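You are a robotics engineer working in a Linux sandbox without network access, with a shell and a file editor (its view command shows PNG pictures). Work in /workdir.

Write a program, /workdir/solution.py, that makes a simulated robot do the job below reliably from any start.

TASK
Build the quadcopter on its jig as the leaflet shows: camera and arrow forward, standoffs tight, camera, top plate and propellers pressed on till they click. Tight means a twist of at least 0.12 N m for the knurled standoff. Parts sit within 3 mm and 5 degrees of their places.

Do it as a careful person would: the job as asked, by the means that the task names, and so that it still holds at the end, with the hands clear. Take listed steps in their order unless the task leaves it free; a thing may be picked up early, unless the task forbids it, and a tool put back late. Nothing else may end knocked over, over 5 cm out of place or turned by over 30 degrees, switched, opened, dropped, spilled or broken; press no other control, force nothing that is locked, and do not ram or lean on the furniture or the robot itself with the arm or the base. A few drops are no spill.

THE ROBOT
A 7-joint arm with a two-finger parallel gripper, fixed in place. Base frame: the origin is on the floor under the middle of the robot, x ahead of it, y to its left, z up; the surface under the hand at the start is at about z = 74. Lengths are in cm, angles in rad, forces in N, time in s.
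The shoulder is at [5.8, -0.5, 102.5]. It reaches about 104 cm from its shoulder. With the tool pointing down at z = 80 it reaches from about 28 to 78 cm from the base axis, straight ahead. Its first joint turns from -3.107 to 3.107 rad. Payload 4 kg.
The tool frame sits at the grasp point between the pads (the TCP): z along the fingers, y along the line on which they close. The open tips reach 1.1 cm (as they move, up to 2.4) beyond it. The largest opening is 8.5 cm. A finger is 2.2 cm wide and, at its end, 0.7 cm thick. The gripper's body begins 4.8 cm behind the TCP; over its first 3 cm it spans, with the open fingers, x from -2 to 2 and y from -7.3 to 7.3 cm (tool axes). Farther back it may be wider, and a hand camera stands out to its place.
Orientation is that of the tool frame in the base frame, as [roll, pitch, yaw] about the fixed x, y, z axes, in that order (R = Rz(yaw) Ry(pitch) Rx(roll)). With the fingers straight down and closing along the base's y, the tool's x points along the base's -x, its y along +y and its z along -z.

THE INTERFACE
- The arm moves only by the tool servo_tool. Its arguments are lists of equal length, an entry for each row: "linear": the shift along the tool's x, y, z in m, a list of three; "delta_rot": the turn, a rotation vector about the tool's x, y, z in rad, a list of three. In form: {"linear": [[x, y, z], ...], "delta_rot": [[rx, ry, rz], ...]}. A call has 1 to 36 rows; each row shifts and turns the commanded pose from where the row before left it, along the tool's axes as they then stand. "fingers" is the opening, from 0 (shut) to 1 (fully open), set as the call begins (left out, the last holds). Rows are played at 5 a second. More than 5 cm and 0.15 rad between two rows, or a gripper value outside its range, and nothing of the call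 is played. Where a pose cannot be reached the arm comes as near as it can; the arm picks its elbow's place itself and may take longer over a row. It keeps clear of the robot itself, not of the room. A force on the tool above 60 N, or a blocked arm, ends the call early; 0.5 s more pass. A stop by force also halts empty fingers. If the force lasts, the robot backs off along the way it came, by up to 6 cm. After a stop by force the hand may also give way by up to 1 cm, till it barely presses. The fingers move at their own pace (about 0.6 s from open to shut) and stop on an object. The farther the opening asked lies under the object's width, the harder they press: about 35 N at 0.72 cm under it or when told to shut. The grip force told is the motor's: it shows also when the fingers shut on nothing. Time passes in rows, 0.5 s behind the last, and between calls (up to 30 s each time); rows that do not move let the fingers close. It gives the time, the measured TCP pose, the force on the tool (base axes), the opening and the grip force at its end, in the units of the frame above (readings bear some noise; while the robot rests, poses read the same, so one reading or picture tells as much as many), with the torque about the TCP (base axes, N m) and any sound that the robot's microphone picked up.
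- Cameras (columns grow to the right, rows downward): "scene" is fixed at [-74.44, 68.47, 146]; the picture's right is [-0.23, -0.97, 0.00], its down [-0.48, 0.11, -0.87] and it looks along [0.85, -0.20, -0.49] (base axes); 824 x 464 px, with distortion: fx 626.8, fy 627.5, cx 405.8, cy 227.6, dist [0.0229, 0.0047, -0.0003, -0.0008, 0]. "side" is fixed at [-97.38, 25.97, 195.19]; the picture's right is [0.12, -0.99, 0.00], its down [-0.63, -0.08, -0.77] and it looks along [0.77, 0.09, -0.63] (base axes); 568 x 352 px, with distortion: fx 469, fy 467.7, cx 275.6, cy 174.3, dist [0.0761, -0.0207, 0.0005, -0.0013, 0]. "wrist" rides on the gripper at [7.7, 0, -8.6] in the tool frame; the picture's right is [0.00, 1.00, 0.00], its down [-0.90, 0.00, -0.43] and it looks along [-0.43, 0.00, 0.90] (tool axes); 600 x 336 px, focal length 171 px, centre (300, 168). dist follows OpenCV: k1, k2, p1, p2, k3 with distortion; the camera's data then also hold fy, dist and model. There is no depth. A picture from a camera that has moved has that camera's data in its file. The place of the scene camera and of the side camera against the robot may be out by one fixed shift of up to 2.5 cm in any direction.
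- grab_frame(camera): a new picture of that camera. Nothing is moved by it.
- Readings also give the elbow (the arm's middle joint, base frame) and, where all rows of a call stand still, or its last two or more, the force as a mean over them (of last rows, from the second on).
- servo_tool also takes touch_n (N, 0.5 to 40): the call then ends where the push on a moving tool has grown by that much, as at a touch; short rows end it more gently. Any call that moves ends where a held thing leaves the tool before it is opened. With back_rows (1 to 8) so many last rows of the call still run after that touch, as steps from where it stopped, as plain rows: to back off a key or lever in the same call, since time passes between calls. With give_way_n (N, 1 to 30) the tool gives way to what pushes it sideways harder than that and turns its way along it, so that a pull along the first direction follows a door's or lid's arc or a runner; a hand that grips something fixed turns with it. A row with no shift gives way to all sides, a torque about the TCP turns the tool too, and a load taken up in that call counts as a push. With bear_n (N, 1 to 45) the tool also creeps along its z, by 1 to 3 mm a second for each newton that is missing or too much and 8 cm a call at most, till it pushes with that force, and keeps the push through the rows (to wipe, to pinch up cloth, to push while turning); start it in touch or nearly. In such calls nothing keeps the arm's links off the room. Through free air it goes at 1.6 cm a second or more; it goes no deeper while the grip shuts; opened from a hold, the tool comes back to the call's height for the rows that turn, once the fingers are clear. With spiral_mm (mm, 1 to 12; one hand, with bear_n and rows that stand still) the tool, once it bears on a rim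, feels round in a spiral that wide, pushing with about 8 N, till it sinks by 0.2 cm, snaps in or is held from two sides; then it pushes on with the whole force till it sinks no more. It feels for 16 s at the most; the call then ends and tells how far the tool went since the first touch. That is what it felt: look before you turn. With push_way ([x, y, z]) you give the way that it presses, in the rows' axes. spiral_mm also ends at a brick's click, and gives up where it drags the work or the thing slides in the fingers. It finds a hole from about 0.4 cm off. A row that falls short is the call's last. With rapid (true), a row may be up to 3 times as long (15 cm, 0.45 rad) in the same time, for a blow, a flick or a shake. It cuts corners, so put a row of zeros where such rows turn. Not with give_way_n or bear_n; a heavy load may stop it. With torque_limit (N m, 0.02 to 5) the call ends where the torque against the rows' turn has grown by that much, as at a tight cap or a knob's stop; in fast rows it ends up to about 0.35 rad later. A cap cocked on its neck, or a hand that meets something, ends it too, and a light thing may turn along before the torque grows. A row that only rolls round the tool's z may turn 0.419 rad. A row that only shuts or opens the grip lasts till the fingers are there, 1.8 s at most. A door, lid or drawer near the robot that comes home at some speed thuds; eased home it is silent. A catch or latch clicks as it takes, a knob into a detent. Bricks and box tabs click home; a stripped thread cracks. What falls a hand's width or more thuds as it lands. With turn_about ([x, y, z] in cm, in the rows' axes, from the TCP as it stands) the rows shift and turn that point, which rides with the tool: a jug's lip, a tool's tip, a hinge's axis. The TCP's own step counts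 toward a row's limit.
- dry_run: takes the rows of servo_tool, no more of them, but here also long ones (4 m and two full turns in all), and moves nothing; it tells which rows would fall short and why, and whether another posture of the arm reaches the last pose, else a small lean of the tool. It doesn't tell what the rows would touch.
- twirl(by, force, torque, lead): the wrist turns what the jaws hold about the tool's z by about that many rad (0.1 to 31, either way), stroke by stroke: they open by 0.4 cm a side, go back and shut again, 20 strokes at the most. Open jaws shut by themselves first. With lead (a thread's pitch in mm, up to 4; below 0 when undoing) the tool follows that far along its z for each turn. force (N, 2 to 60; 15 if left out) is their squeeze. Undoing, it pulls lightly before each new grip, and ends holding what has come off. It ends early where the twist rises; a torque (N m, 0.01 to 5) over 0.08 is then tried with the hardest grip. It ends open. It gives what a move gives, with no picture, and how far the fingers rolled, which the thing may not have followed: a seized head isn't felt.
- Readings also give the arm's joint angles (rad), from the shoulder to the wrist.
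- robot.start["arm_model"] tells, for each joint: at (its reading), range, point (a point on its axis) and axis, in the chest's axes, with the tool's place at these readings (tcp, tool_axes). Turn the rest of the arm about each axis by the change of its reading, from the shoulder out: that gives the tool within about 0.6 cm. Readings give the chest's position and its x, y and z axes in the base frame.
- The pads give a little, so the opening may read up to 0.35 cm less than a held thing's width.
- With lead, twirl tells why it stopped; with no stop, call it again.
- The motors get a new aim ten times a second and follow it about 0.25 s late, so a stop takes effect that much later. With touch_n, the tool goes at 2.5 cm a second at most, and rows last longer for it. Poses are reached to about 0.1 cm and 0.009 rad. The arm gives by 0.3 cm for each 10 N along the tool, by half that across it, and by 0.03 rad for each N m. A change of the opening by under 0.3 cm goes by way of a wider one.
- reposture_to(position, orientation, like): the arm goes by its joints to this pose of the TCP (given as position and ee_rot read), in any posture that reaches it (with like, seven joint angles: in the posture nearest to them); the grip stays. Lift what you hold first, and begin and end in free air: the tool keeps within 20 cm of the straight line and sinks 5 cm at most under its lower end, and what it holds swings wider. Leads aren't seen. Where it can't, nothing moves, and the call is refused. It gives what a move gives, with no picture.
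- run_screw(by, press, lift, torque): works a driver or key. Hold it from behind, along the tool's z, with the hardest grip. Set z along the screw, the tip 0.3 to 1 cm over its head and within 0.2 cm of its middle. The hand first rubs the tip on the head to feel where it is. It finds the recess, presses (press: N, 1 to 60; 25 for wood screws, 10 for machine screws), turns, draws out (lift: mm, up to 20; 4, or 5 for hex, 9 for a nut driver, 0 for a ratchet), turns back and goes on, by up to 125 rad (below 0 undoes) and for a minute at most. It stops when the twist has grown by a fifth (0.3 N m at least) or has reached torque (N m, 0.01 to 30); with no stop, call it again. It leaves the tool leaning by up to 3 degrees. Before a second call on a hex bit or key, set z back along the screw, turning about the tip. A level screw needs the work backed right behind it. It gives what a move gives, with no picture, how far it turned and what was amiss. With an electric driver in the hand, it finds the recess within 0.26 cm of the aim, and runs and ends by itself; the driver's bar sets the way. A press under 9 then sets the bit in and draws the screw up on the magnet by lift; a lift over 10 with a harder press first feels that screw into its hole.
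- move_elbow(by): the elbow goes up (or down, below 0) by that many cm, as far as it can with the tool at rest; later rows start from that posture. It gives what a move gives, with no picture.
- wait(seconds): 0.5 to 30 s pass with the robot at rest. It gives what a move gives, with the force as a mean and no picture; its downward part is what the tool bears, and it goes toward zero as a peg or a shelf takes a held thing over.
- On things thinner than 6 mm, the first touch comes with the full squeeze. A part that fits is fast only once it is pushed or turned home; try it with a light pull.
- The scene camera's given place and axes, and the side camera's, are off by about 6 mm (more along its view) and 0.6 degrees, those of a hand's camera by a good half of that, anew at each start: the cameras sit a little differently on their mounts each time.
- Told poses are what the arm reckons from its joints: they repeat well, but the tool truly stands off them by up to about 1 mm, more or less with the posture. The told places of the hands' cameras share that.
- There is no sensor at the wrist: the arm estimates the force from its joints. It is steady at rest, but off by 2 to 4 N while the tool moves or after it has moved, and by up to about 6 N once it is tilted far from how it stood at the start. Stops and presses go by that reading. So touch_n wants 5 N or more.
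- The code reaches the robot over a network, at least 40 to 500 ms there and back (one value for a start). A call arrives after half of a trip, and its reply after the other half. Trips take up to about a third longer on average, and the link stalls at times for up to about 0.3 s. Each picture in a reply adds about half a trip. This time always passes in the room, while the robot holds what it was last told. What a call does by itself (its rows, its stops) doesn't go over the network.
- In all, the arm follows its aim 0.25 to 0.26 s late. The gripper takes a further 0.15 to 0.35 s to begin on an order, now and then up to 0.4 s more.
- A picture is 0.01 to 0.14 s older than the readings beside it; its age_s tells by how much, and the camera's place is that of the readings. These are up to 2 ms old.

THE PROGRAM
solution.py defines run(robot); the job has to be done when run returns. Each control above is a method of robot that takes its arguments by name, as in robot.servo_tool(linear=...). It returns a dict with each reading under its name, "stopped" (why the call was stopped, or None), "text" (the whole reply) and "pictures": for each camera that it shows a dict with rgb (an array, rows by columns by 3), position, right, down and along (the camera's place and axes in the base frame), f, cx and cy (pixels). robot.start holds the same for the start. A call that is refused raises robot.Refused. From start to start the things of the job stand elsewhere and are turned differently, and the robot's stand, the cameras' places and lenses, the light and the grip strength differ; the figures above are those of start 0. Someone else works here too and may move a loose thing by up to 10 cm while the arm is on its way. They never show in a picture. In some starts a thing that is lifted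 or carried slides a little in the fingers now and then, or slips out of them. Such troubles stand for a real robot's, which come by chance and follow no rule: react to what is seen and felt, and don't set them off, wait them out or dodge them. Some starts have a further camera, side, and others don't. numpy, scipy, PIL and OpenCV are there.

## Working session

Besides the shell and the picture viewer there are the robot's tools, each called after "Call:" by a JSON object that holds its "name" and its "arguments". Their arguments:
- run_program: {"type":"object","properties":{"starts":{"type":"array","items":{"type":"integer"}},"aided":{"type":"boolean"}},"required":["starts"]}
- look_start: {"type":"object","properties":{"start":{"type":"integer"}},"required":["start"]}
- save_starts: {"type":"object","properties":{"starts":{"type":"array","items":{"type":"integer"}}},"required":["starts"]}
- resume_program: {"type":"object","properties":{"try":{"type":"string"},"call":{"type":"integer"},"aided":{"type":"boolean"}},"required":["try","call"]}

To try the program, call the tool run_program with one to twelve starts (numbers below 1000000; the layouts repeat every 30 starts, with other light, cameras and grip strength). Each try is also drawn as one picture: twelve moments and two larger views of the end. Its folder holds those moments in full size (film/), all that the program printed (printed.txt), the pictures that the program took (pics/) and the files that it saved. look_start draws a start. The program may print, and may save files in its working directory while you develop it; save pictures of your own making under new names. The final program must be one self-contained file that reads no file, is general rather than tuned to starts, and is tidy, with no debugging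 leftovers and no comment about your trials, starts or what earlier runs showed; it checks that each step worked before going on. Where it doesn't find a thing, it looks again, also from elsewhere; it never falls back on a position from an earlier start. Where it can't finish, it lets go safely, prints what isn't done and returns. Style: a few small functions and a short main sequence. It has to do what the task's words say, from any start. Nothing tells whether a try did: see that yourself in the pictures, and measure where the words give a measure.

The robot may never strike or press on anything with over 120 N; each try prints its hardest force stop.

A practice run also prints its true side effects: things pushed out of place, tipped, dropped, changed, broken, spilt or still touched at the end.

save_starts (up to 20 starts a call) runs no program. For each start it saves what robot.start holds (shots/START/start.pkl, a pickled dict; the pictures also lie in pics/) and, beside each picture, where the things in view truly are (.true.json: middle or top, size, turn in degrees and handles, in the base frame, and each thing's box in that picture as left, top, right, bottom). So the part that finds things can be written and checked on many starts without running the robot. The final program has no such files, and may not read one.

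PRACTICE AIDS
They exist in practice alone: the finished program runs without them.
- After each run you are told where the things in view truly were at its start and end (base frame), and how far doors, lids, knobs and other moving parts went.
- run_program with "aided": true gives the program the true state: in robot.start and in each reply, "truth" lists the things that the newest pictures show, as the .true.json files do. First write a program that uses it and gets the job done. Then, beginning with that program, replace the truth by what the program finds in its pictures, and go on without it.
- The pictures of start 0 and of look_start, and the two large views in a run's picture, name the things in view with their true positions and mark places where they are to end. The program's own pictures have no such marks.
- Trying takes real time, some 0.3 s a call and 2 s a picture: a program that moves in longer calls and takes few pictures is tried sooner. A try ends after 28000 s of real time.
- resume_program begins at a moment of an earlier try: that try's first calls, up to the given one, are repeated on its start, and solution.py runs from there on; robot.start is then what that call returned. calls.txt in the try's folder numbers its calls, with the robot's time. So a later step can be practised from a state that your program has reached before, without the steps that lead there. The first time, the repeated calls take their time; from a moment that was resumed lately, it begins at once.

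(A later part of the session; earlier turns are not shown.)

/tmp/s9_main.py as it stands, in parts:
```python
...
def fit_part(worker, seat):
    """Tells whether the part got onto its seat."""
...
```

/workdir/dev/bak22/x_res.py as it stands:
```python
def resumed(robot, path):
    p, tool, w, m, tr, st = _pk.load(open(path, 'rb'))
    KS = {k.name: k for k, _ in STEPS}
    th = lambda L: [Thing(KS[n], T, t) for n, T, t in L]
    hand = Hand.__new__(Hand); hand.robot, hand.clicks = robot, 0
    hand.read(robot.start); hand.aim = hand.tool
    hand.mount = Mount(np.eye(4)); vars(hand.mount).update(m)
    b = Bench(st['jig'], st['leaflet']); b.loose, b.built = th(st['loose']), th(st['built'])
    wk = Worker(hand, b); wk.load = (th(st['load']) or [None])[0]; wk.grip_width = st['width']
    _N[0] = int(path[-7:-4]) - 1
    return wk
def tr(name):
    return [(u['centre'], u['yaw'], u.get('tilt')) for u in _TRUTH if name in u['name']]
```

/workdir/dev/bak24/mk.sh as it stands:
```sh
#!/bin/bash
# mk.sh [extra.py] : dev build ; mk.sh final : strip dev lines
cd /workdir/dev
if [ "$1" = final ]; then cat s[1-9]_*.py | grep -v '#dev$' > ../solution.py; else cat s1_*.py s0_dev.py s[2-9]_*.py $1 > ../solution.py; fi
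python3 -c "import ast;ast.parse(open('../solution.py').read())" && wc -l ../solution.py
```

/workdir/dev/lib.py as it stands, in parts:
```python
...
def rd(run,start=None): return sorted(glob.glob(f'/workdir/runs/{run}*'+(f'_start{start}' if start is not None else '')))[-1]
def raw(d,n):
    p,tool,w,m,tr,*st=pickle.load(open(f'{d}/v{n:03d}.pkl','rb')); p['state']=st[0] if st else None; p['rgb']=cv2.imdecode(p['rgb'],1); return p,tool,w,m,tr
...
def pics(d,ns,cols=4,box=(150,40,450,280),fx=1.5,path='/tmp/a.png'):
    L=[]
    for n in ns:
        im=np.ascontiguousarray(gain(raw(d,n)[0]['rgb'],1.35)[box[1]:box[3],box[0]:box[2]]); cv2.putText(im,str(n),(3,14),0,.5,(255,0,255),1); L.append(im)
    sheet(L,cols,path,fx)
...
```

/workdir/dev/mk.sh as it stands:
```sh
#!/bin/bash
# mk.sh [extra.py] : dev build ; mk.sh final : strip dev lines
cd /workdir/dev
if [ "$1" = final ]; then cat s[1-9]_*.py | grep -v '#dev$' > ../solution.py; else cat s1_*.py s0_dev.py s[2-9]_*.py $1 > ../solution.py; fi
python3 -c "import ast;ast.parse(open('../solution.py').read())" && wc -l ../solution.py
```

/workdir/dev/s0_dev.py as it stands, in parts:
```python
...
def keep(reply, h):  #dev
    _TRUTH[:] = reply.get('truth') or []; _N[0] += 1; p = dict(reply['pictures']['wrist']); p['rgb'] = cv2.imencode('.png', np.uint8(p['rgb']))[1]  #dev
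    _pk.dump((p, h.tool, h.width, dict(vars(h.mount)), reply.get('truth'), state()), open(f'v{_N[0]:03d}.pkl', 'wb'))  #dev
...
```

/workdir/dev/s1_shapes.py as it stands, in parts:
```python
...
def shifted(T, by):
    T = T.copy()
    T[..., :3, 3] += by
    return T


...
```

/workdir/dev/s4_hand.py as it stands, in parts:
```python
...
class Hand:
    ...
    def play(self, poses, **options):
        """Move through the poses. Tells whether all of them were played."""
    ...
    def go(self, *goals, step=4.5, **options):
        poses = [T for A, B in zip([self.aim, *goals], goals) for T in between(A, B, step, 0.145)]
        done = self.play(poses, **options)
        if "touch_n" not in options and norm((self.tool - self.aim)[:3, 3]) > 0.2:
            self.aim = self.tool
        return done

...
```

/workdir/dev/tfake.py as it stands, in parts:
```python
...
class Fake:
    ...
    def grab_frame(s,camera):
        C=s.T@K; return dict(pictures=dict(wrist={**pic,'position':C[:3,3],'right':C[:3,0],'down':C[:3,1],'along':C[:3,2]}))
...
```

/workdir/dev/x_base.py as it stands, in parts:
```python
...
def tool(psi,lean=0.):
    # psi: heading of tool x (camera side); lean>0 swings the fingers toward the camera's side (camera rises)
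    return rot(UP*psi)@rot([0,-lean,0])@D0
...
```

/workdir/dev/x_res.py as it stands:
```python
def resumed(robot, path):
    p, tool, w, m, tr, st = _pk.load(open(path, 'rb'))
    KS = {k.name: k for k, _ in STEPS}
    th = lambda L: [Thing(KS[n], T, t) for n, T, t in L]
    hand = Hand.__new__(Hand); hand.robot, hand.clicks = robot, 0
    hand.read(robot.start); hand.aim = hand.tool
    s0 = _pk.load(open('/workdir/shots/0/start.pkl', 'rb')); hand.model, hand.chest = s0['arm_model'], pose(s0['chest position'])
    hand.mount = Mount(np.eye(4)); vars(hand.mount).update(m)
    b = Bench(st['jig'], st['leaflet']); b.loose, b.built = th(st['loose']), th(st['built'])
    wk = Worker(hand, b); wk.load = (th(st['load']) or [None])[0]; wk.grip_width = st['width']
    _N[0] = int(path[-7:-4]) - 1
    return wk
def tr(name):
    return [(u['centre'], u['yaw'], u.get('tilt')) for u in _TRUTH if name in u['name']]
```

```bash
cd /workdir/dev && cat > x_a.py <<'EOF'
def run(robot):
    cv2.setNumThreads(1)
    if robot.start['time_s'] > 1600:
        w = resumed(robot, '/workdir/runs/024_start31/v169.pkl'); h = w.hand
        def show(tag):
            r = robot.grab_frame(camera='wrist'); keep(r, h)
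            print(tag, h.tool[:3,3].round(2), h.force.round(1), h.width, [(u['name'][:14], u['centre'][2], u.get('tilt')) for u in _TRUTH if any(k in u['name'] for k in ('bottom', 'top plate', 'propeller'))])
        show('start')
        for k in range(5):
            h.go(shifted(h.aim, 0.25 * Z), step=0.1); h.play([h.aim]*3); show('up %d' % k)
        for k in range(5):
            h.go(shifted(h.aim, -0.25 * Z), step=0.1); h.play([h.aim]*3); show('down %d' % k)
        return
    w = resumed(robot, '/workdir/runs/025_start53/v126.pkl'); b = w.bench
    print(fit_part(w, b.airframe[len(b.built)]), len(b.built))
EOF
./mk.sh "x_res.py x_a.py"
```

```text
2121 ../solution.py
```

Call:
{"name": "resume_program", "arguments": {"try": "025_start53", "call": 437, "aided": true}}

```text
start 53: the program ran to its end; ended at 1041 s after 56 calls; force stops 0; side effects: none; picture: runs/026_start53/film.png
truly, at the start (base frame, cm): studded bottom plate middle [57.8, 8.4, 76.7], turned -126.0 degrees; red motor arm middle [28.5, 48.3, 76.8], turned -91.0 degrees; blue motor arm middle [34.3, 65.4, 77.1], turned 138.0 degrees; red motor arm middle [30.7, 60.1, 77.1], turned 135.0 degrees; blue motor arm middle [43.8, 64.9, 76.9], turned -37.0 degrees; clamp plate middle [86.6, 26.6, 75.4], turned -7.0 degrees; blue speed controller board middle [58.1, 25.0, 75.6], turned -45.0 degrees; green flight controller board middle [67.9, 25.7, 74.4], turned -64.0 degrees; knurled standoff middle [34.5, 82.5, 75.6], turned -101.0 degrees; knurled standoff middle [14.2, 50.8, 75.6], turned -14.0 degrees; knurled standoff middle [57.1, 50.2, 76.2], turned -147.0 degrees; knurled standoff middle [50.7, 47.9, 76.2], turned 72.0 degrees; orange nose camera middle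 [72.2, 13.0, 75.1], turned -6.0 degrees; antenna top plate middle [71.0, 1.1, 74.9], turned -18.0 degrees; red propeller middle [43.0, 40.1, 75.4], turned 120.0 degrees; blue propeller middle [53.3, 36.8, 75.4], turned 52.0 degrees
truly, at the end (base frame, cm): studded bottom plate middle [50.8, 43.7, 79.0], turned -135.0 degrees; red motor arm middle [59.3, 43.8, 78.4], turned 2.0 degrees; blue motor arm middle [50.7, 52.2, 78.4], turned 90.0 degrees; red motor arm middle [42.3, 43.5, 78.4], turned -178.0 degrees; blue motor arm middle [51.0, 35.2, 78.4], turned -88.0 degrees; clamp plate middle [49.9, 42.7, 78.4], turned -45.0 degrees; blue speed controller board middle [58.1, 25.0, 75.6], turned -45.0 degrees; green flight controller board middle [67.9, 25.7, 74.4], turned -64.0 degrees; knurled standoff middle [34.5, 82.5, 75.6], turned -101.0 degrees; knurled standoff middle [46.6, 46.9, 75.3], turned -4.0 degrees; knurled standoff middle [50.8, 39.2, 79.1], turned -43.0 degrees; knurled standoff middle [55.3, 43.7, 79.1], turned 52.0 degrees; orange nose camera middle [72.2, 13.0, 75.1], turned -6.0 degrees; antenna top plate middle [71.0, 1.1, 74.9], turned -18.0 degrees; red propeller middle [40.8, 55.1, 74.8], turned -118.0 degrees; blue propeller middle [11.2, 59.5, 74.8], turned 146.0 degrees
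True 8
```

```bash
cd /workdir/runs; cut -c1-200 026_start53/log.txt
```

```text
[125] == standoff t 790 cpu 2
[128]  fit standoff (17.9 32.6 1.05 y173 t95) sup 0.90 T(1 -1 -2 t90)
[128]  plan aside at 0.0 2.1 3.5 w 1.6 lean 60 cost 1.84
[129]  hover col 0.49 sup 0.56 n 61
[129]  fit standoff (17.9 32.6 0.85 y174 t91) sup 0.85 T(1 -1 -1 t90)
[129]  shut 1.48 of 1.60 [ 1.  2. -0.]
[130]  held [0.1 -0.2 0.1 0.1 0.9 0.5] sup 0.81 w 1.48 T(1 -1 -0 t90)
[131]  joints [ 1.27  1.26  1.1   1.81  0.07  0.38 -1.63]
[131]  held [0.1 -0.1 0.1 -0.0 0.2 -0.0] sup 0.75 w 1.48 T(-0 0 -0 t0)
[131]  aside (18.0 35.0 0.03 y177 t0) [0.3 0.3 0.5 -0.0 -0.1 0.2] [-1.  0.  0.]
[131]  straight [ 0.93  0.25  0.01  1.55  0.    1.34 -0.  ]
[134]  fit standoff (18.0 35.0 0.03 y-166 t0) sup 0.90 T(0 0 1 t0)
[134]  plan direct at 0.0 0.0 4.3 w 1.6 lean 0 cost 0.00
[135]  hover col 0.76 sup 0.73 n 67
[135]  fit standoff (17.9 35.0 0.03 y-143 t0) sup 0.89 T(0 0 1 t0)
[135]  shut 1.48 of 1.60 [2. 1. 1.]
[136]  held [-0.3 0.6 -0.2 -0.0 -0.5 -0.0] sup 0.77 w 1.48 T(1 -0 1 t0)
[137]  held [0.0 0.1 0.1 0.1 -0.3 -0.0] sup 0.67 w 1.48 T(0 0 1 t1)
[137]  down [0.1 -0.1 5.4 -0.0 0.2 -0.2] [ 1. -1.  1.] stopped in row 18: TOUCH
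[137]  twirl [0.3 0.6 4.4 0.7 fingers rolled: 17.453 / strokes: 6
[137]  twirl [0.9 1.0 3.1 0.6 fingers rolled: 15.708 / strokes: 6
[137]  twirl [-1.8 0.0 1.8 -0 fingers rolled: 4.957 / strokes: 4 / stopped: the twist at the wrist rose to the torque asked for
[138]  end [-1.0 0.4 0.0 0.1 -0.4 0.0] sup 0.75 rival 0.46 col 0.69 T(1 0 1 t0)
```

Call:
{"name": "resume_program", "arguments": {"try": "024_start31", "call": 593, "aided": true}}

```text
start 31: the program ran to its end; ended at 1722 s after 31 calls; force stops 0; side effects: quad arm2 is still touched; quad prop2 is still touched; picture: runs/027_start31/film.png
truly, at the start (base frame, cm): studded bottom plate middle [80.3, 12.8, 77.9], turned 131.0 degrees; red motor arm middle [30.3, 44.3, 77.1], turned 163.0 degrees; blue motor arm middle [35.1, 50.3, 77.1], turned 135.0 degrees; red motor arm middle [35.0, 25.2, 75.6], turned 133.0 degrees; blue motor arm middle [48.2, 33.5, 76.2], turned -163.0 degrees; clamp plate middle [68.6, 2.0, 76.6], turned 167.0 degrees; blue speed controller board middle [58.1, 10.8, 75.6], turned -45.0 degrees; green flight controller board middle [64.2, 4.8, 75.9], turned -32.0 degrees; knurled standoff middle [50.5, 48.5, 75.6], turned -80.0 degrees; knurled standoff middle [35.2, 57.1, 76.1], turned 34.0 degrees; knurled standoff middle [21.2, 64.7, 75.6], turned -20.0 degrees; knurled standoff middle [30.4, 72.6, 75.6], turned -42.0 degrees; orange nose camera middle [53.9, 6.9, 75.1], turned 24.0 degrees; antenna top plate middle [70.1, -5.3, 74.9], turned -1.0 degrees; red propeller middle [9.0, 56.2, 74.8], turned -124.0 degrees; blue propeller middle [45.3, 12.0, 74.9], turned -15.0 degrees
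truly, at the end (base frame, cm): studded bottom plate middle [50.8, 29.5, 79.0], turned 135.0 degrees; red motor arm middle [42.3, 29.4, 78.4], turned -179.0 degrees; blue motor arm middle [50.9, 21.1, 78.4], turned -89.0 degrees; red motor arm middle [59.3, 29.6, 78.4], turned 1.0 degrees; blue motor arm middle [50.7, 38.0, 78.4], turned 90.0 degrees; clamp plate middle [49.9, 28.6, 78.4], turned -45.0 degrees; blue speed controller board middle [51.1, 29.8, 78.0], turned -45.0 degrees; green flight controller board middle [50.8, 29.5, 78.8], turned -45.0 degrees; knurled standoff middle [50.8, 25.0, 79.1], turned 146.0 degrees; knurled standoff middle [55.3, 29.5, 79.1], turned -128.0 degrees; knurled standoff middle [50.8, 34.0, 79.1], turned 23.0 degrees; knurled standoff middle [46.3, 29.5, 79.1], turned -135.0 degrees; orange nose camera middle [46.4, 25.1, 78.8], turned -45.0 degrees; antenna top plate middle [50.8, 29.5, 81.7], turned -45.0 degrees; red propeller middle [9.0, 56.2, 74.8], turned -124.0 degrees; blue propeller middle [45.3, 12.0, 74.9], turned -15.0 degrees
start [64.79 29.78 81.46] [-4.9 -1.6 10.9] 1.76 [('studded bottom', 79.0, 0), ('antenna top pl', 81.7, 0), ('red propeller', 74.8, 0), ('blue propeller', 74.9, 5)]
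up 0 [64.79 29.78 81.47] [-3.9 -1.2  8.1] 1.76 [('studded bottom', 79.0, 0), ('antenna top pl', 81.7, 0), ('red propeller', 74.8, 0), ('blue propeller', 74.9, 5)]
up 1 [64.79 29.77 81.47] [-2.5 -0.5  4. ] 1.76 [('studded bottom', 79.0, 0), ('antenna top pl', 81.7, 0), ('red propeller', 74.8, 0), ('blue propeller', 74.9, 5)]
up 2 [64.77 29.73 81.47] [-0.7  0.   1.2] 1.76 [('studded bottom', 79.0, 0), ('antenna top pl', 81.7, 0), ('red propeller', 74.8, 0), ('blue propeller', 74.9, 5)]
up 3 [64.73 29.64 81.57] [-1.4 -0.8 -1.9] 1.76 [('studded bottom', 79.0, 0), ('antenna top pl', 81.7, 0), ('red propeller', 74.8, 0), ('blue propeller', 74.9, 5)]
up 4 [64.74 29.65 81.81] [-1.4 -0.2 -2.2] 1.76 [('studded bottom', 79.0, 0), ('antenna top pl', 81.7, 0), ('red propeller', 74.8, 0), ('blue propeller', 74.9, 5)]
down 0 [64.74 29.66 81.6 ] [-1.1  0.  -1.4] 1.76 [('studded bottom', 79.0, 0), ('antenna top pl', 81.7, 0), ('red propeller', 74.8, 0), ('blue propeller', 74.9, 5)]
down 1 [64.77 29.7  81.48] [-1.   0.7  1. ] 1.76 [('studded bottom', 79.0, 0), ('antenna top pl', 81.7, 0), ('red propeller', 74.8, 0), ('blue propeller', 74.9, 5)]
down 2 [64.77 29.7  81.48] [-2.4 -0.1  3.6] 1.76 [('studded bottom', 79.0, 0), ('antenna top pl', 81.7, 0), ('red propeller', 74.8, 0), ('blue propeller', 74.9, 5)]
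down 3 [64.77 29.7  81.48] [-3.8 -0.8  7.6] 1.76 [('studded bottom', 79.0, 0), ('antenna top pl', 81.7, 0), ('red propeller', 74.8, 0), ('blue propeller', 74.9, 5)]
down 4 [64.77 29.7  81.47] [-4.9 -1.3 10.5] 1.76 [('studded bottom', 79.0, 0), ('antenna top pl', 81.7, 0), ('red propeller', 74.8, 0), ('blue propeller', 74.9, 5)]
```

```bash
cd /workdir/dev; ls ../runs/027_start31; cat > t.py <<'EOF'
from lib import *
d=rd('027',31)
for n in range(169,175):
    p,tool,w,m,tr=raw(d,n); print(n,tool[:3,3],[(u['name'][:10],u['centre'],u.get('tilt')) for u in tr if 'arm' in u['name']])
pics(d,[169,172,173,174],2,(120,20,480,320),1.6)
EOF
OMP_NUM_THREADS=1 python3 t.py
```

```text
calls.txt
film
film.png
log.txt
pics
printed.txt
solution.py
v169.pkl
v170.pkl
v171.pkl
v172.pkl
v173.pkl
v174.pkl
v175.pkl
v176.pkl
v177.pkl
v178.pkl
v179.pkl
169 [64.79 29.78 81.46] [('red motor ', [42.3, 29.5, 78.4], 0), ('blue motor', [50.9, 21.1, 78.4], 0), ('red motor ', [59.3, 29.7, 78.4], 0), ('blue motor', [50.7, 38.1, 78.4], 0)]
170 [64.79 29.78 81.47] [('red motor ', [42.3, 29.5, 78.4], 0), ('blue motor', [50.9, 21.1, 78.4], 0), ('red motor ', [59.3, 29.7, 78.4], 0), ('blue motor', [50.7, 38.1, 78.4], 0)]
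171 [64.79 29.77 81.47] [('red motor ', [42.3, 29.5, 78.4], 0), ('blue motor', [50.9, 21.1, 78.4], 0), ('red motor ', [59.3, 29.7, 78.4], 0), ('blue motor', [50.7, 38.1, 78.4], 0)]
172 [64.77 29.73 81.47] [('red motor ', [42.3, 29.5, 78.4], 0), ('blue motor', [50.9, 21.1, 78.4], 0), ('red motor ', [59.3, 29.6, 78.4], 0), ('blue motor', [50.7, 38.1, 78.4], 0)]
173 [64.73 29.64 81.57] [('red motor ', [42.3, 29.4, 78.4], 0), ('blue motor', [50.9, 21.1, 78.4], 0), ('red motor ', [59.3, 29.6, 78.4], 0), ('blue motor', [50.7, 38.0, 78.4], 0)]
174 [64.74 29.65 81.81] [('red motor ', [42.3, 29.4, 78.4], 0), ('blue motor', [50.9, 21.1, 78.4], 0), ('red motor ', [59.3, 29.6, 78.4], 0), ('blue motor', [50.7, 38.0, 78.4], 0)]
```

View /tmp/a.png

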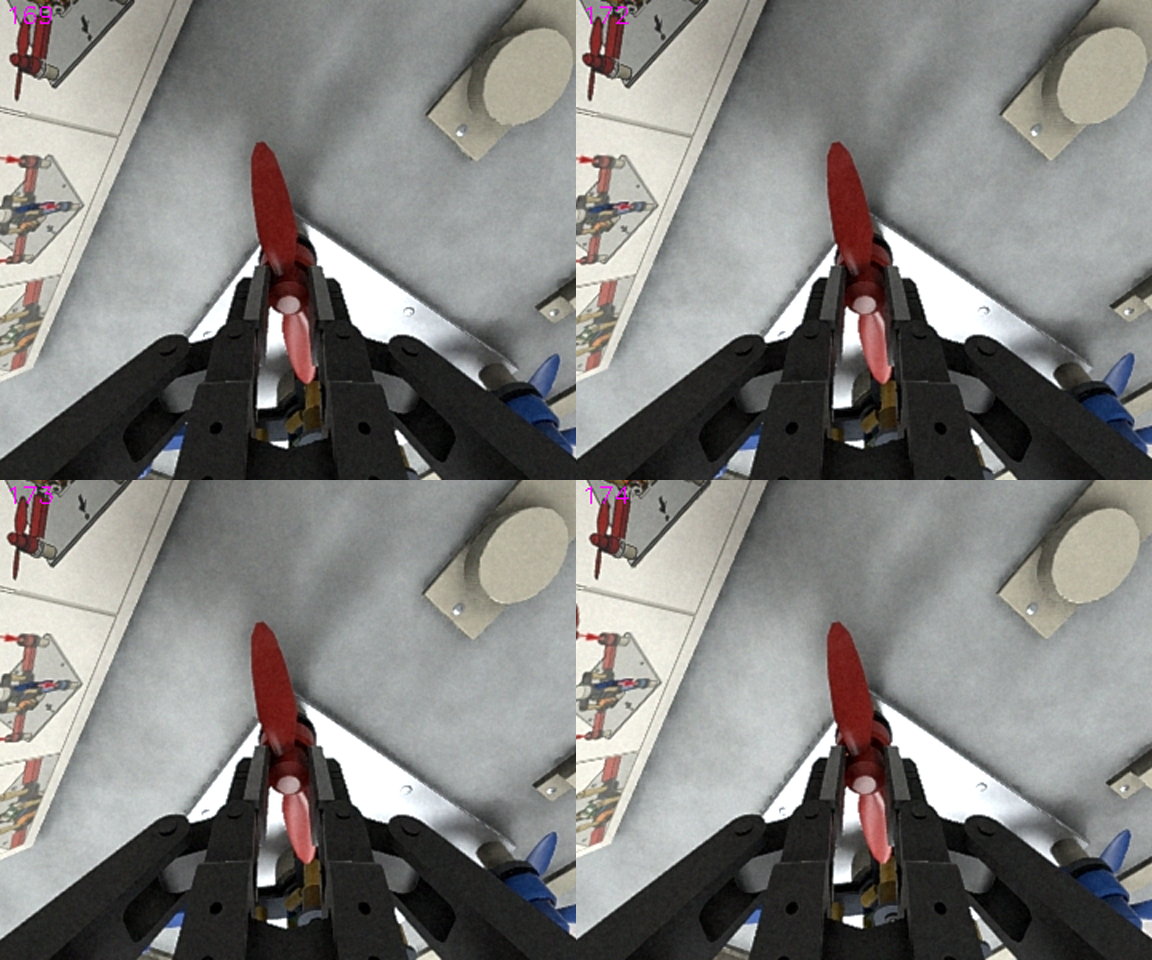

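```bash
cd /workdir/dev && cat > x_a.py <<'EOF'
def run(robot):
    cv2.setNumThreads(1)
    w = resumed(robot, '/workdir/runs/024_start31/v169.pkl'); h = w.hand
    def show(tag):
        r = robot.grab_frame(camera='wrist'); keep(r, h)
        print(tag, h.tool[:3,3].round(2), h.force.round(1), h.clicks, [(u['name'][:5], u['centre'], u.get('tilt')) for u in _TRUTH if any(k in u['name'] for k in ('bottom', 'red motor'))][::2])
    h.go(shifted(h.aim, 0.9 * Z), step=0.2); h.play([h.aim]*3); show('eased')
    for k in range(4):
        h.go(shifted(h.aim, 0.5 * Z), step=0.1); h.play([h.aim]*3); show('up %d' % k)
    for k in range(5):
        h.go(shifted(h.aim, -0.5 * Z), step=0.25); h.play([h.aim]*3); show('down %d' % k)
EOF
./mk.sh "x_res.py x_a.py"
```

```text
2117 ../solution.py
```

Call:
{"name": "resume_program", "arguments": {"try": "024_start31", "call": 593, "aided": true}}

```text
start 31: the program ran to its end; ended at 1725 s after 30 calls; force stops 0; side effects: quad arm2 is still touched; quad prop2 is still touched; picture: runs/028_start31/film.png
truly, at the start (base frame, cm): studded bottom plate middle [80.3, 12.8, 77.9], turned 131.0 degrees; red motor arm middle [30.3, 44.3, 77.1], turned 163.0 degrees; blue motor arm middle [35.1, 50.3, 77.1], turned 135.0 degrees; red motor arm middle [35.0, 25.2, 75.6], turned 133.0 degrees; blue motor arm middle [48.2, 33.5, 76.2], turned -163.0 degrees; clamp plate middle [68.6, 2.0, 76.6], turned 167.0 degrees; blue speed controller board middle [58.1, 10.8, 75.6], turned -45.0 degrees; green flight controller board middle [64.2, 4.8, 75.9], turned -32.0 degrees; knurled standoff middle [50.5, 48.5, 75.6], turned -80.0 degrees; knurled standoff middle [35.2, 57.1, 76.1], turned 34.0 degrees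; knurled standoff middle [21.2, 64.7, 75.6], turned -20.0 degrees; knurled standoff middle [30.4, 72.6, 75.6], turned -42.0 degrees; orange nose camera middle [53.9, 6.9, 75.1], turned 24.0 degrees; antenna top plate middle [70.1, -5.3, 74.9], turned -1.0 degrees; red propeller middle [9.0, 56.2, 74.8], turned -124.0 degrees; blue propeller middle [45.3, 12.0, 74.9], turned -15.0 degrees
truly, at the end (base frame, cm): studded bottom plate middle [50.8, 29.5, 79.0], turned 135.0 degrees; red motor arm middle [42.3, 29.4, 78.4], turned -179.0 degrees; blue motor arm middle [50.9, 21.1, 78.4], turned -89.0 degrees; red motor arm middle [59.3, 29.6, 78.4], turned 1.0 degrees; blue motor arm middle [50.7, 38.0, 78.4], turned 90.0 degrees; clamp plate middle [49.9, 28.6, 78.4], turned -45.0 degrees; blue speed controller board middle [51.1, 29.8, 78.0], turned -45.0 degrees; green flight controller board middle [50.8, 29.5, 78.8], turned -45.0 degrees; knurled standoff middle [50.8, 25.0, 79.1], turned 146.0 degrees; knurled standoff middle [55.3, 29.5, 79.1], turned -128.0 degrees; knurled standoff middle [50.8, 34.0, 79.1], turned 23.0 degrees; knurled standoff middle [46.3, 29.5, 79.1], turned -135.0 degrees; orange nose camera middle [46.4, 25.1, 78.8], turned -45.0 degrees; antenna top plate middle [50.8, 29.5, 81.7], turned -45.0 degrees; red propeller middle [9.0, 56.2, 74.8], turned -124.0 degrees; blue propeller middle [45.3, 12.0, 74.9], turned -15.0 degrees
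eased [64.74 29.65 81.58] [-1.9 -0.7 -1.9] 0 [('studd', [50.8, 29.5, 79.0], 0), ('red m', [59.3, 29.6, 78.4], 0)]
up 0 [64.7  29.67 81.98] [-2.2 -0.9 -3.1] 0 [('studd', [50.8, 29.5, 79.0], 0), ('red m', [59.3, 29.6, 78.4], 0)]
up 1 [64.74 29.67 82.52] [-2.   0.  -3.5] 0 [('studd', [50.8, 29.5, 79.0], 0), ('red m', [59.3, 29.6, 78.4], 0)]
up 2 [64.72 29.65 82.97] [-2.5  1.  -2.5] 0 [('studd', [50.8, 29.5, 79.0], 0), ('red m', [59.3, 29.6, 78.4], 0)]
up 3 [64.69 29.64 83.46] [-3.4  0.8 -3.2] 0 [('studd', [50.8, 29.5, 79.0], 0), ('red m', [59.3, 29.6, 78.4], 0)]
down 0 [64.74 29.64 82.97] [-3.7  0.2 -2.9] 0 [('studd', [50.8, 29.5, 79.0], 0), ('red m', [59.3, 29.6, 78.4], 0)]
down 1 [64.73 29.64 82.46] [-4.1  0.9 -1.7] 0 [('studd', [50.8, 29.5, 79.0], 0), ('red m', [59.3, 29.6, 78.4], 0)]
down 2 [64.73 29.66 81.96] [-3.9  0.7 -0.7] 0 [('studd', [50.8, 29.5, 79.0], 0), ('red m', [59.3, 29.6, 78.4], 0)]
down 3 [64.75 29.65 81.52] [-3.3  0.6  2.8] 0 [('studd', [50.8, 29.5, 79.0], 0), ('red m', [59.3, 29.6, 78.4], 0)]
down 4 [64.73 29.67 81.48] [-5.  -0.2  8.7] 0 [('studd', [50.8, 29.5, 79.0], 0), ('red m', [59.3, 29.6, 78.4], 0)]
```

```bash
cd /workdir/dev && cat s2_parts.py | sed -n 1,240p
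```

```text
# ---------------------------------------------------------------- the kit
# A part's frame lies in the middle of its underside, x forward. An arm's lies in the middle of the airframe.

def arrow(tail, neck, point, shaft, head, z, paint):
    tip = np.array([[x, y, h] for x, y in ((neck, head), (neck, -head), (point, 0)) for h in z])
    return [box((tail, neck), (-shaft, shaft), z, paint), (tip, paint)]


def plate(radius, lobes, thick):
    return [disc(radius, (0, thick), DARK, sides=36), *around(DIAGONALS, lobe(4.5, lobes, (0, thick), DARK))]


def pins(angles, reach, radius, z):
    return around(angles, disc(radius, z, MIXED, (reach, 0), sides=6))


def jig_pieces():
    return [disc(3.39, (.6, 2.5), BEIGE, sides=48), *around(DIAGONALS, disc(1.09, (.6, 2.78), BEIGE, (14, 0))),
            *arrow(6.3, 7.8, 9.27, .37, 1.05, (.6, .63), DARK)]


def rack_pieces():
    """The racks that are screwed to the bench round the jig."""
    tray = [box((-13, 12), (-32.4, -20.6), (0, .4), BEIGE),
            *(box((-12, 11), (y - .5, y + .5), (.4, 1.5), BEIGE) for y in (-31.7, -21.7))]
    strip = [box((-8, 10.9), (-40.7, -38.4), (0, .4), BEIGE),
             *(disc(.2, (.4, 1.5), BEIGE, (x, -39.5), sides=6) for x in (-5.75, -.95, 3.85, 8.65))]
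    pucks = [box((-8.45, -4.55), (19.7, 38.7), (0, .4), BEIGE), *(disc(1.9, (.4, 1.8), BEIGE, (-6.5, y)) for y in (23, 35.4))]
    blocks = [box((7.6, 9.5), (15.7, 28.7), (0, .4), BEIGE),
              *(box((7.5, 9.6), (y - 1.05, y + 1.05), (.4, 1.2), BEIGE) for y in (18.55, 25.95))]
    rail = [box((17.75, 20.05), (-26.1, 26.1), (0, .4), BEIGE),
            *(disc(r, (.4, h), BEIGE, (18.9, y), sides=8) for y in (-24, -8, 8, 24) for r, h in ((.55, 1.1), (.2, 1.8)))]
    return [box((-11.5, 11.5), (-11.5, 11.5), (0, .6), GREY), *tray, *strip, *pucks, *blocks, *rail]


def sheet_pieces(height):
    return moved(pose(turn=-np.pi / 6 * Y), box((-.1, 0), (-21, 21), (0, height), PAPER))


def leaflet_pieces():
    """The lower part of the leaflet, which leans back, and the bare bench round its foot."""
    sides = [box((-4, 0), y, (-.1, 0), GREY) for y in ((21, 25), (-25, -21))]
    return [*sheet_pieces(8), box((0, 4), (-25, 25), (-.1, 0), GREY), *sides]


def leaflet_room():
    return [(np.array([[x, y, z] for x, z in ((.8, 0), (-14.8, 28), (-18, 28), (-18, 0)) for y in (-22, 22)]), PAPER)]


def clutter_pieces():
    """The room that the goggles and the tape measure take up, at the back of the bench."""
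    return [box((-44, -27), (-59, -40), (0, 7), PAPER), box((-47, -31), (45, 61), (0, 8), PAPER)]


def bottom_pieces():
    return plate(2.9, 1.3, .27) + pins(DIAGONALS, 4.5, .2, (.27, 4.9))


def top_pieces():
    return [*plate(2.61, 1.11, .2), disc(2, (.2, 1.48), WHITE, sides=36)]


def standoff_pieces():
    return [disc(.59, (0, 1.82), GOLD), disc(.8, (1.82, 3.18), GOLD), disc(.28, (-.03, 3.21), MIXED, sides=8)]


def cradle_pieces():
    walls = around([0, np.pi], box((-1, 1), (1, 1.3), (.2, 1.1), GOLD), box((1, 1.3), (-1, 1), (.2, .6), GOLD))
    return moved(pose(5.6 * X), *walls)


def clamp_pieces():
    nose = box((0, 6.97), (-1.42, 1.42), (0, .2), DARK)
    return [*plate(2.92, 1.31, .2), nose, *cradle_pieces(), *pins(DIAGONALS, 2.157, .14, (.2, 2.2))]


def arm_pieces(paint):
    motor = [disc(1.6, (0, .4), DARK), disc(1.25, (.4, .9), DARK), disc(1.41, (.9, 2.05), paint),
             disc(1.41, (2.05, 2.4), paint, top=1.05), disc(1, (2.4, 2.43), MIXED, sides=12),
             disc(.25, (2.4, 3.2), MIXED, sides=6)]
    return [box((1.37, 13), (-.9, .9), (0, .5), DARK), box((6.5, 12.5), (-.91, .91), (.02, .73), paint),
            *moved(pose(14 * X), *motor)]


def camera_pieces():
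    body = [box((-.96, .96), (-.89, .89), (0, 2.04), ORANGE)]
    return body + moved(pose(1.28 * Z, np.pi / 2 * Y), disc(.61, (.96, 2.08), DARK))


def board_pieces(paint, sleeves, rails):
    return [box((-1.85, 1.85), (-1.85, 1.85), (.15, .34), paint),
            *around(QUARTERS, disc(.355, (0, .75), sleeves, (1.52, 1.52), sides=12)),
            *around([0, np.pi], box((-1.05, 1.05), (1.35, 1.85), (.13, .77), rails))]


def controller_pieces():
    capacitor = moved(pose((-2.27, 0, .41), np.pi / 2 * X), disc(.4, (-.78, .78), GOLD, sides=12))
    return [*board_pieces(BLUE, BLUE, BLUE), *capacitor]


def flight_pieces():
    return [*board_pieces(GREEN, GOLD, WHITE), box((-1.1, 1.1), (-.78, .78), (.34, .77), GREEN),
            *arrow(-1.02, 0, 1.02, .28, .74, (.77, .8), WHITE)]


def propeller_pieces(paint):
    hand = 1 if paint == RED else -1
    ribs = [np.array([[x, side * half, .48 + side * hand * rise + skin] for side in (-1, 1) for skin in (-.04, .04)])
            for x, half, rise in ((.85, .39, .16), (2.7, .79, .25), (4.5, .66, .15), (5.7, .46, .08), (6.35, .13, .02))]
    blade = [(np.vstack(pair), paint) for pair in zip(ribs, ribs[1:])]
    hub = [disc(.9, (0, 1.27), paint), disc(.9, (1.27, 1.75), paint, top=.49), disc(.28, (-.025, 0), DARK, sides=16)]
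    return hub + around([0, np.pi], *blade)


def reach_of_tips(width):
    """How far the fingertips stand beyond the TCP at this opening."""
    return np.sqrt(5.75 ** 2 - (width / 2 - 0.56) ** 2) - 3.38


@lru_cache(200)
def hand_shape(width, cameras=True):
    y, z = width / 2, reach_of_tips(width)

    def slab(half, *section):
        return np.array([[x, *corner] for x in (-half, half) for corner in section]), DARK

    finger = [slab(1.1, (y, z), (y + .7, z), (y + .7, z - 3.8), (y, z - 3.8)),
              slab(.75, (y + .7, z - .7), (y + 1.3, z - 1.3), (y + 1.6, z - 3.8), (y + .7, z - 3.8)),
              slab(1.4, (y + .1, z - 3.8), (y + 1.6, z - 3.8), (y + 3.2, z - 5.4), (6.6, -9.5), (.5, -9.5), (.5, -8))]
    body = [box((-3.1, 3.1), (-2, 2), (-9, -6.9), DARK), disc(4.4, (-31, -9), DARK, sides=12)]
    housings = [box((3, 10), (-1.8, 1.8), (-13, -7.6), DARK), box((3, 8), (-4.8, 4.8), (-18, -14), DARK)]
    return Shape(around([0, np.pi], *finger) + body + housings * cameras, 2.0)


class Kind:
    """A kind of part.
    entry: its height over the seat when it first meets the airframe; stop: the height below which it is on.
    on_studs: it slides down the bottom plate's studs. clicks: it is pressed on. spins: it sits on one round post.
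    turns: the turns about z that leave it as it is.
    rests: the ways it can lie. steady: the tilt from which it rights itself. guises: poses that look much like it."""

    def __init__(self, name, pieces, paint, handles, entry, clicks=False, spins=False, turns=(0,), rests=(), steady=0,
                 guises=(), pitch=0.2):
        self.name, self.shape, self.paint, self.handles = name, Shape(pieces, pitch), paint, handles
        self.entry, self.clicks, self.spins, self.steady, self.guises = entry, clicks, spins, steady, guises
        self.on_studs = entry > 3
        self.stop = entry - 0.6 if self.on_studs else 0.3
        self.turns = np.array([yawed(turn) for turn in turns])
        self.rests = np.array([np.eye(4), *(pose(turn=turn) for turn in rests)])
        self.area = self.shape.facing[:, 2].clip(0).sum() * pitch ** 2
        self.squarish = len(turns) == 1 and norm(self.shape.middle[:2]) < 2

    def rest_of(self, T):
        """The way of lying that is nearest to a pose."""
        return self.rests[(self.rests[:, 2, :3] @ T[2, :3]).argmax()]


# A handle is a pair of lines for the pads. Its frame lies midway between their lower ends, y across, z along them.
Handle = namedtuple("Handle", "frame width height cost")


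def handle(at, across, width, height, cost=0, up=Z):
    frame = pose(at)
    frame[:3, :3] = np.c_[np.cross(across, up), across, up]
    return [Handle(frame, width, height, cost)]


def round_handle(at, *measures):
    return [h for angle in np.arange(12) * np.pi / 12 for h in handle(at, polar(1, angle), *measures)]


def pin_handles(reach, z, *measures):
    return [h for angle in QUARTERS for h in handle(polar(reach, angle, z), polar(1, angle + np.pi / 2), *measures)]


def flat_handles(x, z, thick, half):
    """Across the thickness of a part that lies on its side."""
    return [h for side in (-1, 1) for h in handle((x, -side * half, z), Z, thick, 2 * half, .5, side * Y)]


def board_handles(back):
    corners = [h for side in (-1, 1) for h in handle(.1 * Z, unit(X + side * Y), 5, .65, 1)]
    sides = handle(.1 * Z, Y, 3.7, .67) + [h for x in (-1.3, 0, 1.3) for h in handle((x, 0, .7), Y, 3.72, .67, 0, -Z)]
    return sides + handle(((1.85 - back) / 2, 0, .05), X, 1.85 + back, .5, .8) + corners


def board(name, pieces, paint, back, entry):
    return Kind(name, pieces, paint, board_handles(back), entry, rests=OVER, steady=1.2, guises=TURNED, pitch=.15)


def arm(colour, paint):
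    sleeve = [h for x, cost in ((7.8, 0), (9.2, .05), (10.6, .1)) for h in handle((x, 0, .05), Y, 1.82, .68, cost)]
    root = handle((3, 0, .05), Y, 1.8, .45, .8) + handle((5, 0, .05), Y, 1.8, .45, .8)
    belly = [h for x in (7.8, 10.6) for h in handle((x, 0, .68), Y, 1.82, .68, 0, -Z)]
    handles = sleeve + root + belly + round_handle((14, 0, .85), 2.82, 1.2, .5) + flat_handles(9.5, .37, .73, .6)
    rests = [swing(unit(np.array([x, side * y, z])), Z) for x, y, z in ((.054, .99, -.105), (.14, .565, -.81)) for side in (-1, 1)]
    return Kind(f"{colour} arm", arm_pieces(paint), paint, handles, 4.6, rests=rests, steady=.55,
                guises=[pose(x * X) for x in (-1.2, -.6, .6, 1.2)])


def propeller(colour, paint):
    hub = round_handle(.1 * Z, 1.8, 1.17) + handle(.8 * Z, X, 1.8, .47, .5) + handle(1.2 * Z, Y, 1.8, 1.2, .5, -Z)
    handles = hub + flat_handles(0, .87, 1.75, .5)
    return Kind(f"{colour} propeller", propeller_pieces(paint), paint, handles, .95, clicks=True, spins=True,
                turns=QUARTERS[::2], rests=SIDEWAYS + [2.28 * X, -2.28 * X] + OVER, steady=.35,
                guises=about(.6 * Z, np.outer(np.arange(1, 8) * np.pi / 4, X)), pitch=.15)


SIDEWAYS, OVER = [np.pi / 2 * X, -np.pi / 2 * X], [np.pi * X]
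TURNED = [yawed(quarter) for quarter in QUARTERS[1:]]
CUBE = [turn for turn in Rotation.create_group("O").as_rotvec() if norm(turn) > 1]
BOTTOM = Kind("bottom plate", bottom_pieces(), DARK, pin_handles(3.18, 2, 6.76, 2.9), .6, turns=QUARTERS)
CLAMP = Kind("clamp plate", clamp_pieces(), DARK,
             pin_handles(1.4, .7, 3.33, 1.5) + handle((5.6, 0, .3), Y, 2.6, .8, .6)
             + handle(.7 * Z, unit(X + Y), 4.6, 1.5, .4) + handle(.7 * Z, unit(X - Y), 4.6, 1.5, .4), 4.1, guises=TURNED)
STANDOFF = Kind("standoff", standoff_pieces(), GOLD,
                round_handle(1.9 * Z, 1.6, 1.28) + round_handle(3 * Z, 1.6, 1.15, 1, -Z) + flat_handles(0, 1.59, 3.18, .55)
                + round_handle(1.3 * Z, 1.18, 1.3, 1.5, -Z),
                3.9, spins=True, turns=np.arange(12) * np.pi / 6, rests=[1.46 * X, -1.46 * X] + OVER,
                guises=about(1.59 * Z, OVER), pitch=.12)
CAMERA = Kind("camera", camera_pieces(), ORANGE,
              handle(.7 * Z, Y, 1.78, 1.34) + handle(1.4 * Z, Y, 1.78, 1.4, 0, -Z) + handle((.56, 0, .7), X, 3.04, 1.2, .8),
              .9, clicks=True, rests=SIDEWAYS + [-np.pi / 2 * Y] + OVER, steady=.5, guises=about(1.02 * Z, CUBE), pitch=.12)
CONTROLLER = board("speed controller", controller_pieces(), BLUE, 2.67, 2.4)
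FLIGHT = board("flight controller", flight_pieces(), GREEN, 1.85, 1.6)
TOP = Kind("top plate", top_pieces(), DARK, round_handle(.35 * Z, 4, 1.13), .75, clicks=True, turns=QUARTERS)
ARMS = arm("blue", BLUE), arm("red", RED)
PROPELLERS = propeller("blue", BLUE), propeller("red", RED)

# The leaflet's steps: each part and its seat on the jig.
STEPS = [(BOTTOM, pose(2.5 * Z)),
         *((ARMS[k % 2], pose(2.78 * Z, angle * Z)) for k, angle in enumerate(DIAGONALS)),
         (CLAMP, pose(3.28 * Z)),
         *((STANDOFF, pose(polar(4.5, angle, 3.48))) for angle in DIAGONALS),
         (CAMERA, pose((5.6, 0, 3.6))), (CONTROLLER, pose(3.55 * Z)), (FLIGHT, pose(4.35 * Z)), (TOP, pose(6.72 * Z)),
         *((PROPELLERS[k % 2], pose(polar(14, angle, 5.25), angle * Z)) for k, angle in enumerate(DIAGONALS))]
```

```bash
cd /workdir/dev; sed -n 268,292p ../runs/025_start43/log.txt | cut -c1-160; sed -n 332,354p ../runs/025_start51/log.txt | cut -c1-160
```

```text
[202]  held [-0.0 0.1 0.0 0.0 0.1 -0.0] sup 0.58 w 3.96 T(-1 -1 1 t0)
[202]   ~ heard: snap t 1999.2
[202]  down [-0.3 -0.3 0.7 -0.0 -0.2 0.0] [-2.  2.  2.] heard: snap / stopped in row 6: TOUCH
[203]  joints [-0.46  0.7  -0.72  1.72  0.55  0.94  1.09]
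[203]  end [-0.2 -0.1 0.9 -0.1 -0.2 0.2] sup 0.77 rival 0.00 col 0.91 T(-1 -1 2 t0)
[203] == blue propeller t 2004 cpu 84
[203]  straight [-0.01  0.25 -0.02  1.55  0.01  1.34 -0.01]
[206]  seat [1.1 -1.4 0.1 -0.0 0.0 0.7] sup 0.74
[209]  fit blue propeller (-0.0 24.0 0.04 y82 t0) sup 0.90 
[209]  plan direct at 0.0 0.0 2.5 w 1.8 lean 0 cost 0.00
[210]  hover col 0.76 sup 0.94 n 215
[210]  fit blue propeller (-0.0 24.0 0.04 y82 t0) sup 0.91 
[210]  shut 1.80 of 1.80 [0. 1. 1.]
[211]  held [-0.2 -0.4 -0.3 0.1 -0.4 0.1] sup 0.87 w 1.80 
[212]  held [0.1 0.0 -0.2 0.2 0.4 0.0] sup 0.74 w 1.80 
[212]  down [0.2 0.1 -1.0 -0.0 -0.1 0.2] [-3.  1.  2.] 
[212]  bear 15 {} [-5.  2. 15.] 
[212]  pressed [0.1 0.0 -1.0 -0.1 -0.2 0.2]
[212]  bear 25 {} [-7.  3. 25.] 
[212]  pressed [-0.0 0.1 -1.1 -0.0 -0.1 0.2]
[212]   STOP [-8.  4. 35.]  t 2073.6
[212]  bear 35 {} [-8.  4. 35.] 
[212]  pressed [-0.0 0.1 -1.1 -0.0 -0.1 0.3]
[212]  centre [-1.1  1.8 -0. ] [-0.  1. -0.] 
[213]  end [-0.4 0.2 0.6 0.5 1.1 4.4] sup 0.88 rival 0.84 col 0.77 
[257]  held [0.1 0.3 0.4 -0.3 0.8 0.2] sup 0.90 w 1.79 
[258]  joints [ 1.14  1.31  1.07  1.61  0.12  0.45 -1.67]
[258]  held [-0.1 -0.0 0.1 -0.0 0.7 -0.0] sup 0.93 w 1.79 
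[258]  aside (9.0 33.7 0.29 y176 t19) [-0.1 -0.2 -0.8 -0.1 0.3 0.2] [ 1. -0.  2.]
[258]  straight [ 0.86  0.25  0.02  1.55 -0.01  1.34  0.  ]
[261]  fit blue propeller (9.0 33.7 0.04 y-5 t0) sup 0.91 
[261]  plan direct at -0.0 -0.0 2.5 w 1.8 lean 0 cost 0.00
[262]  hover col 0.77 sup 0.91 n 216
[262]  fit blue propeller (9.0 33.7 0.04 y-5 t0) sup 0.92 
[262]  shut 1.79 of 1.80 [ 2.  2. -1.]
[263]  held [0.1 0.7 0.1 -0.1 0.1 0.1] sup 0.92 w 1.79 
[264]   wide 0.09 0.68
[264]  held [0.2 0.1 -1.1 0.6 0.0 8.9] sup 0.73 w 1.76 
[264]  down [-0.2 -0.3 -0.1 0.0 -0.3 -0.3] [2. 3. 1.] 
[264]  bear 15 {} [-2. -1. 16.] 
[264]  pressed [0.4 -0.0 -0.7 -0.1 0.0 -0.3]
[264]  bear 25 {} [-5. -2. 24.] 
[264]  pressed [0.3 -0.4 -0.7 -0.0 -0.1 -0.3]
[264]   STOP [-7. -9. 35.]  t 2056.8
[264]  bear 35 {} [-7. -9. 35.] 
[264]  pressed [0.6 -0.4 -0.8 0.3 0.2 -0.3]
[264]  centre [ 1.5  0.1 -0. ] [-2. -1. 12.] 
[265]  end [-0.6 0.8 1.3 1.1 -4.5 -0.8] sup 0.70 rival 0.67 col 0.84 
```

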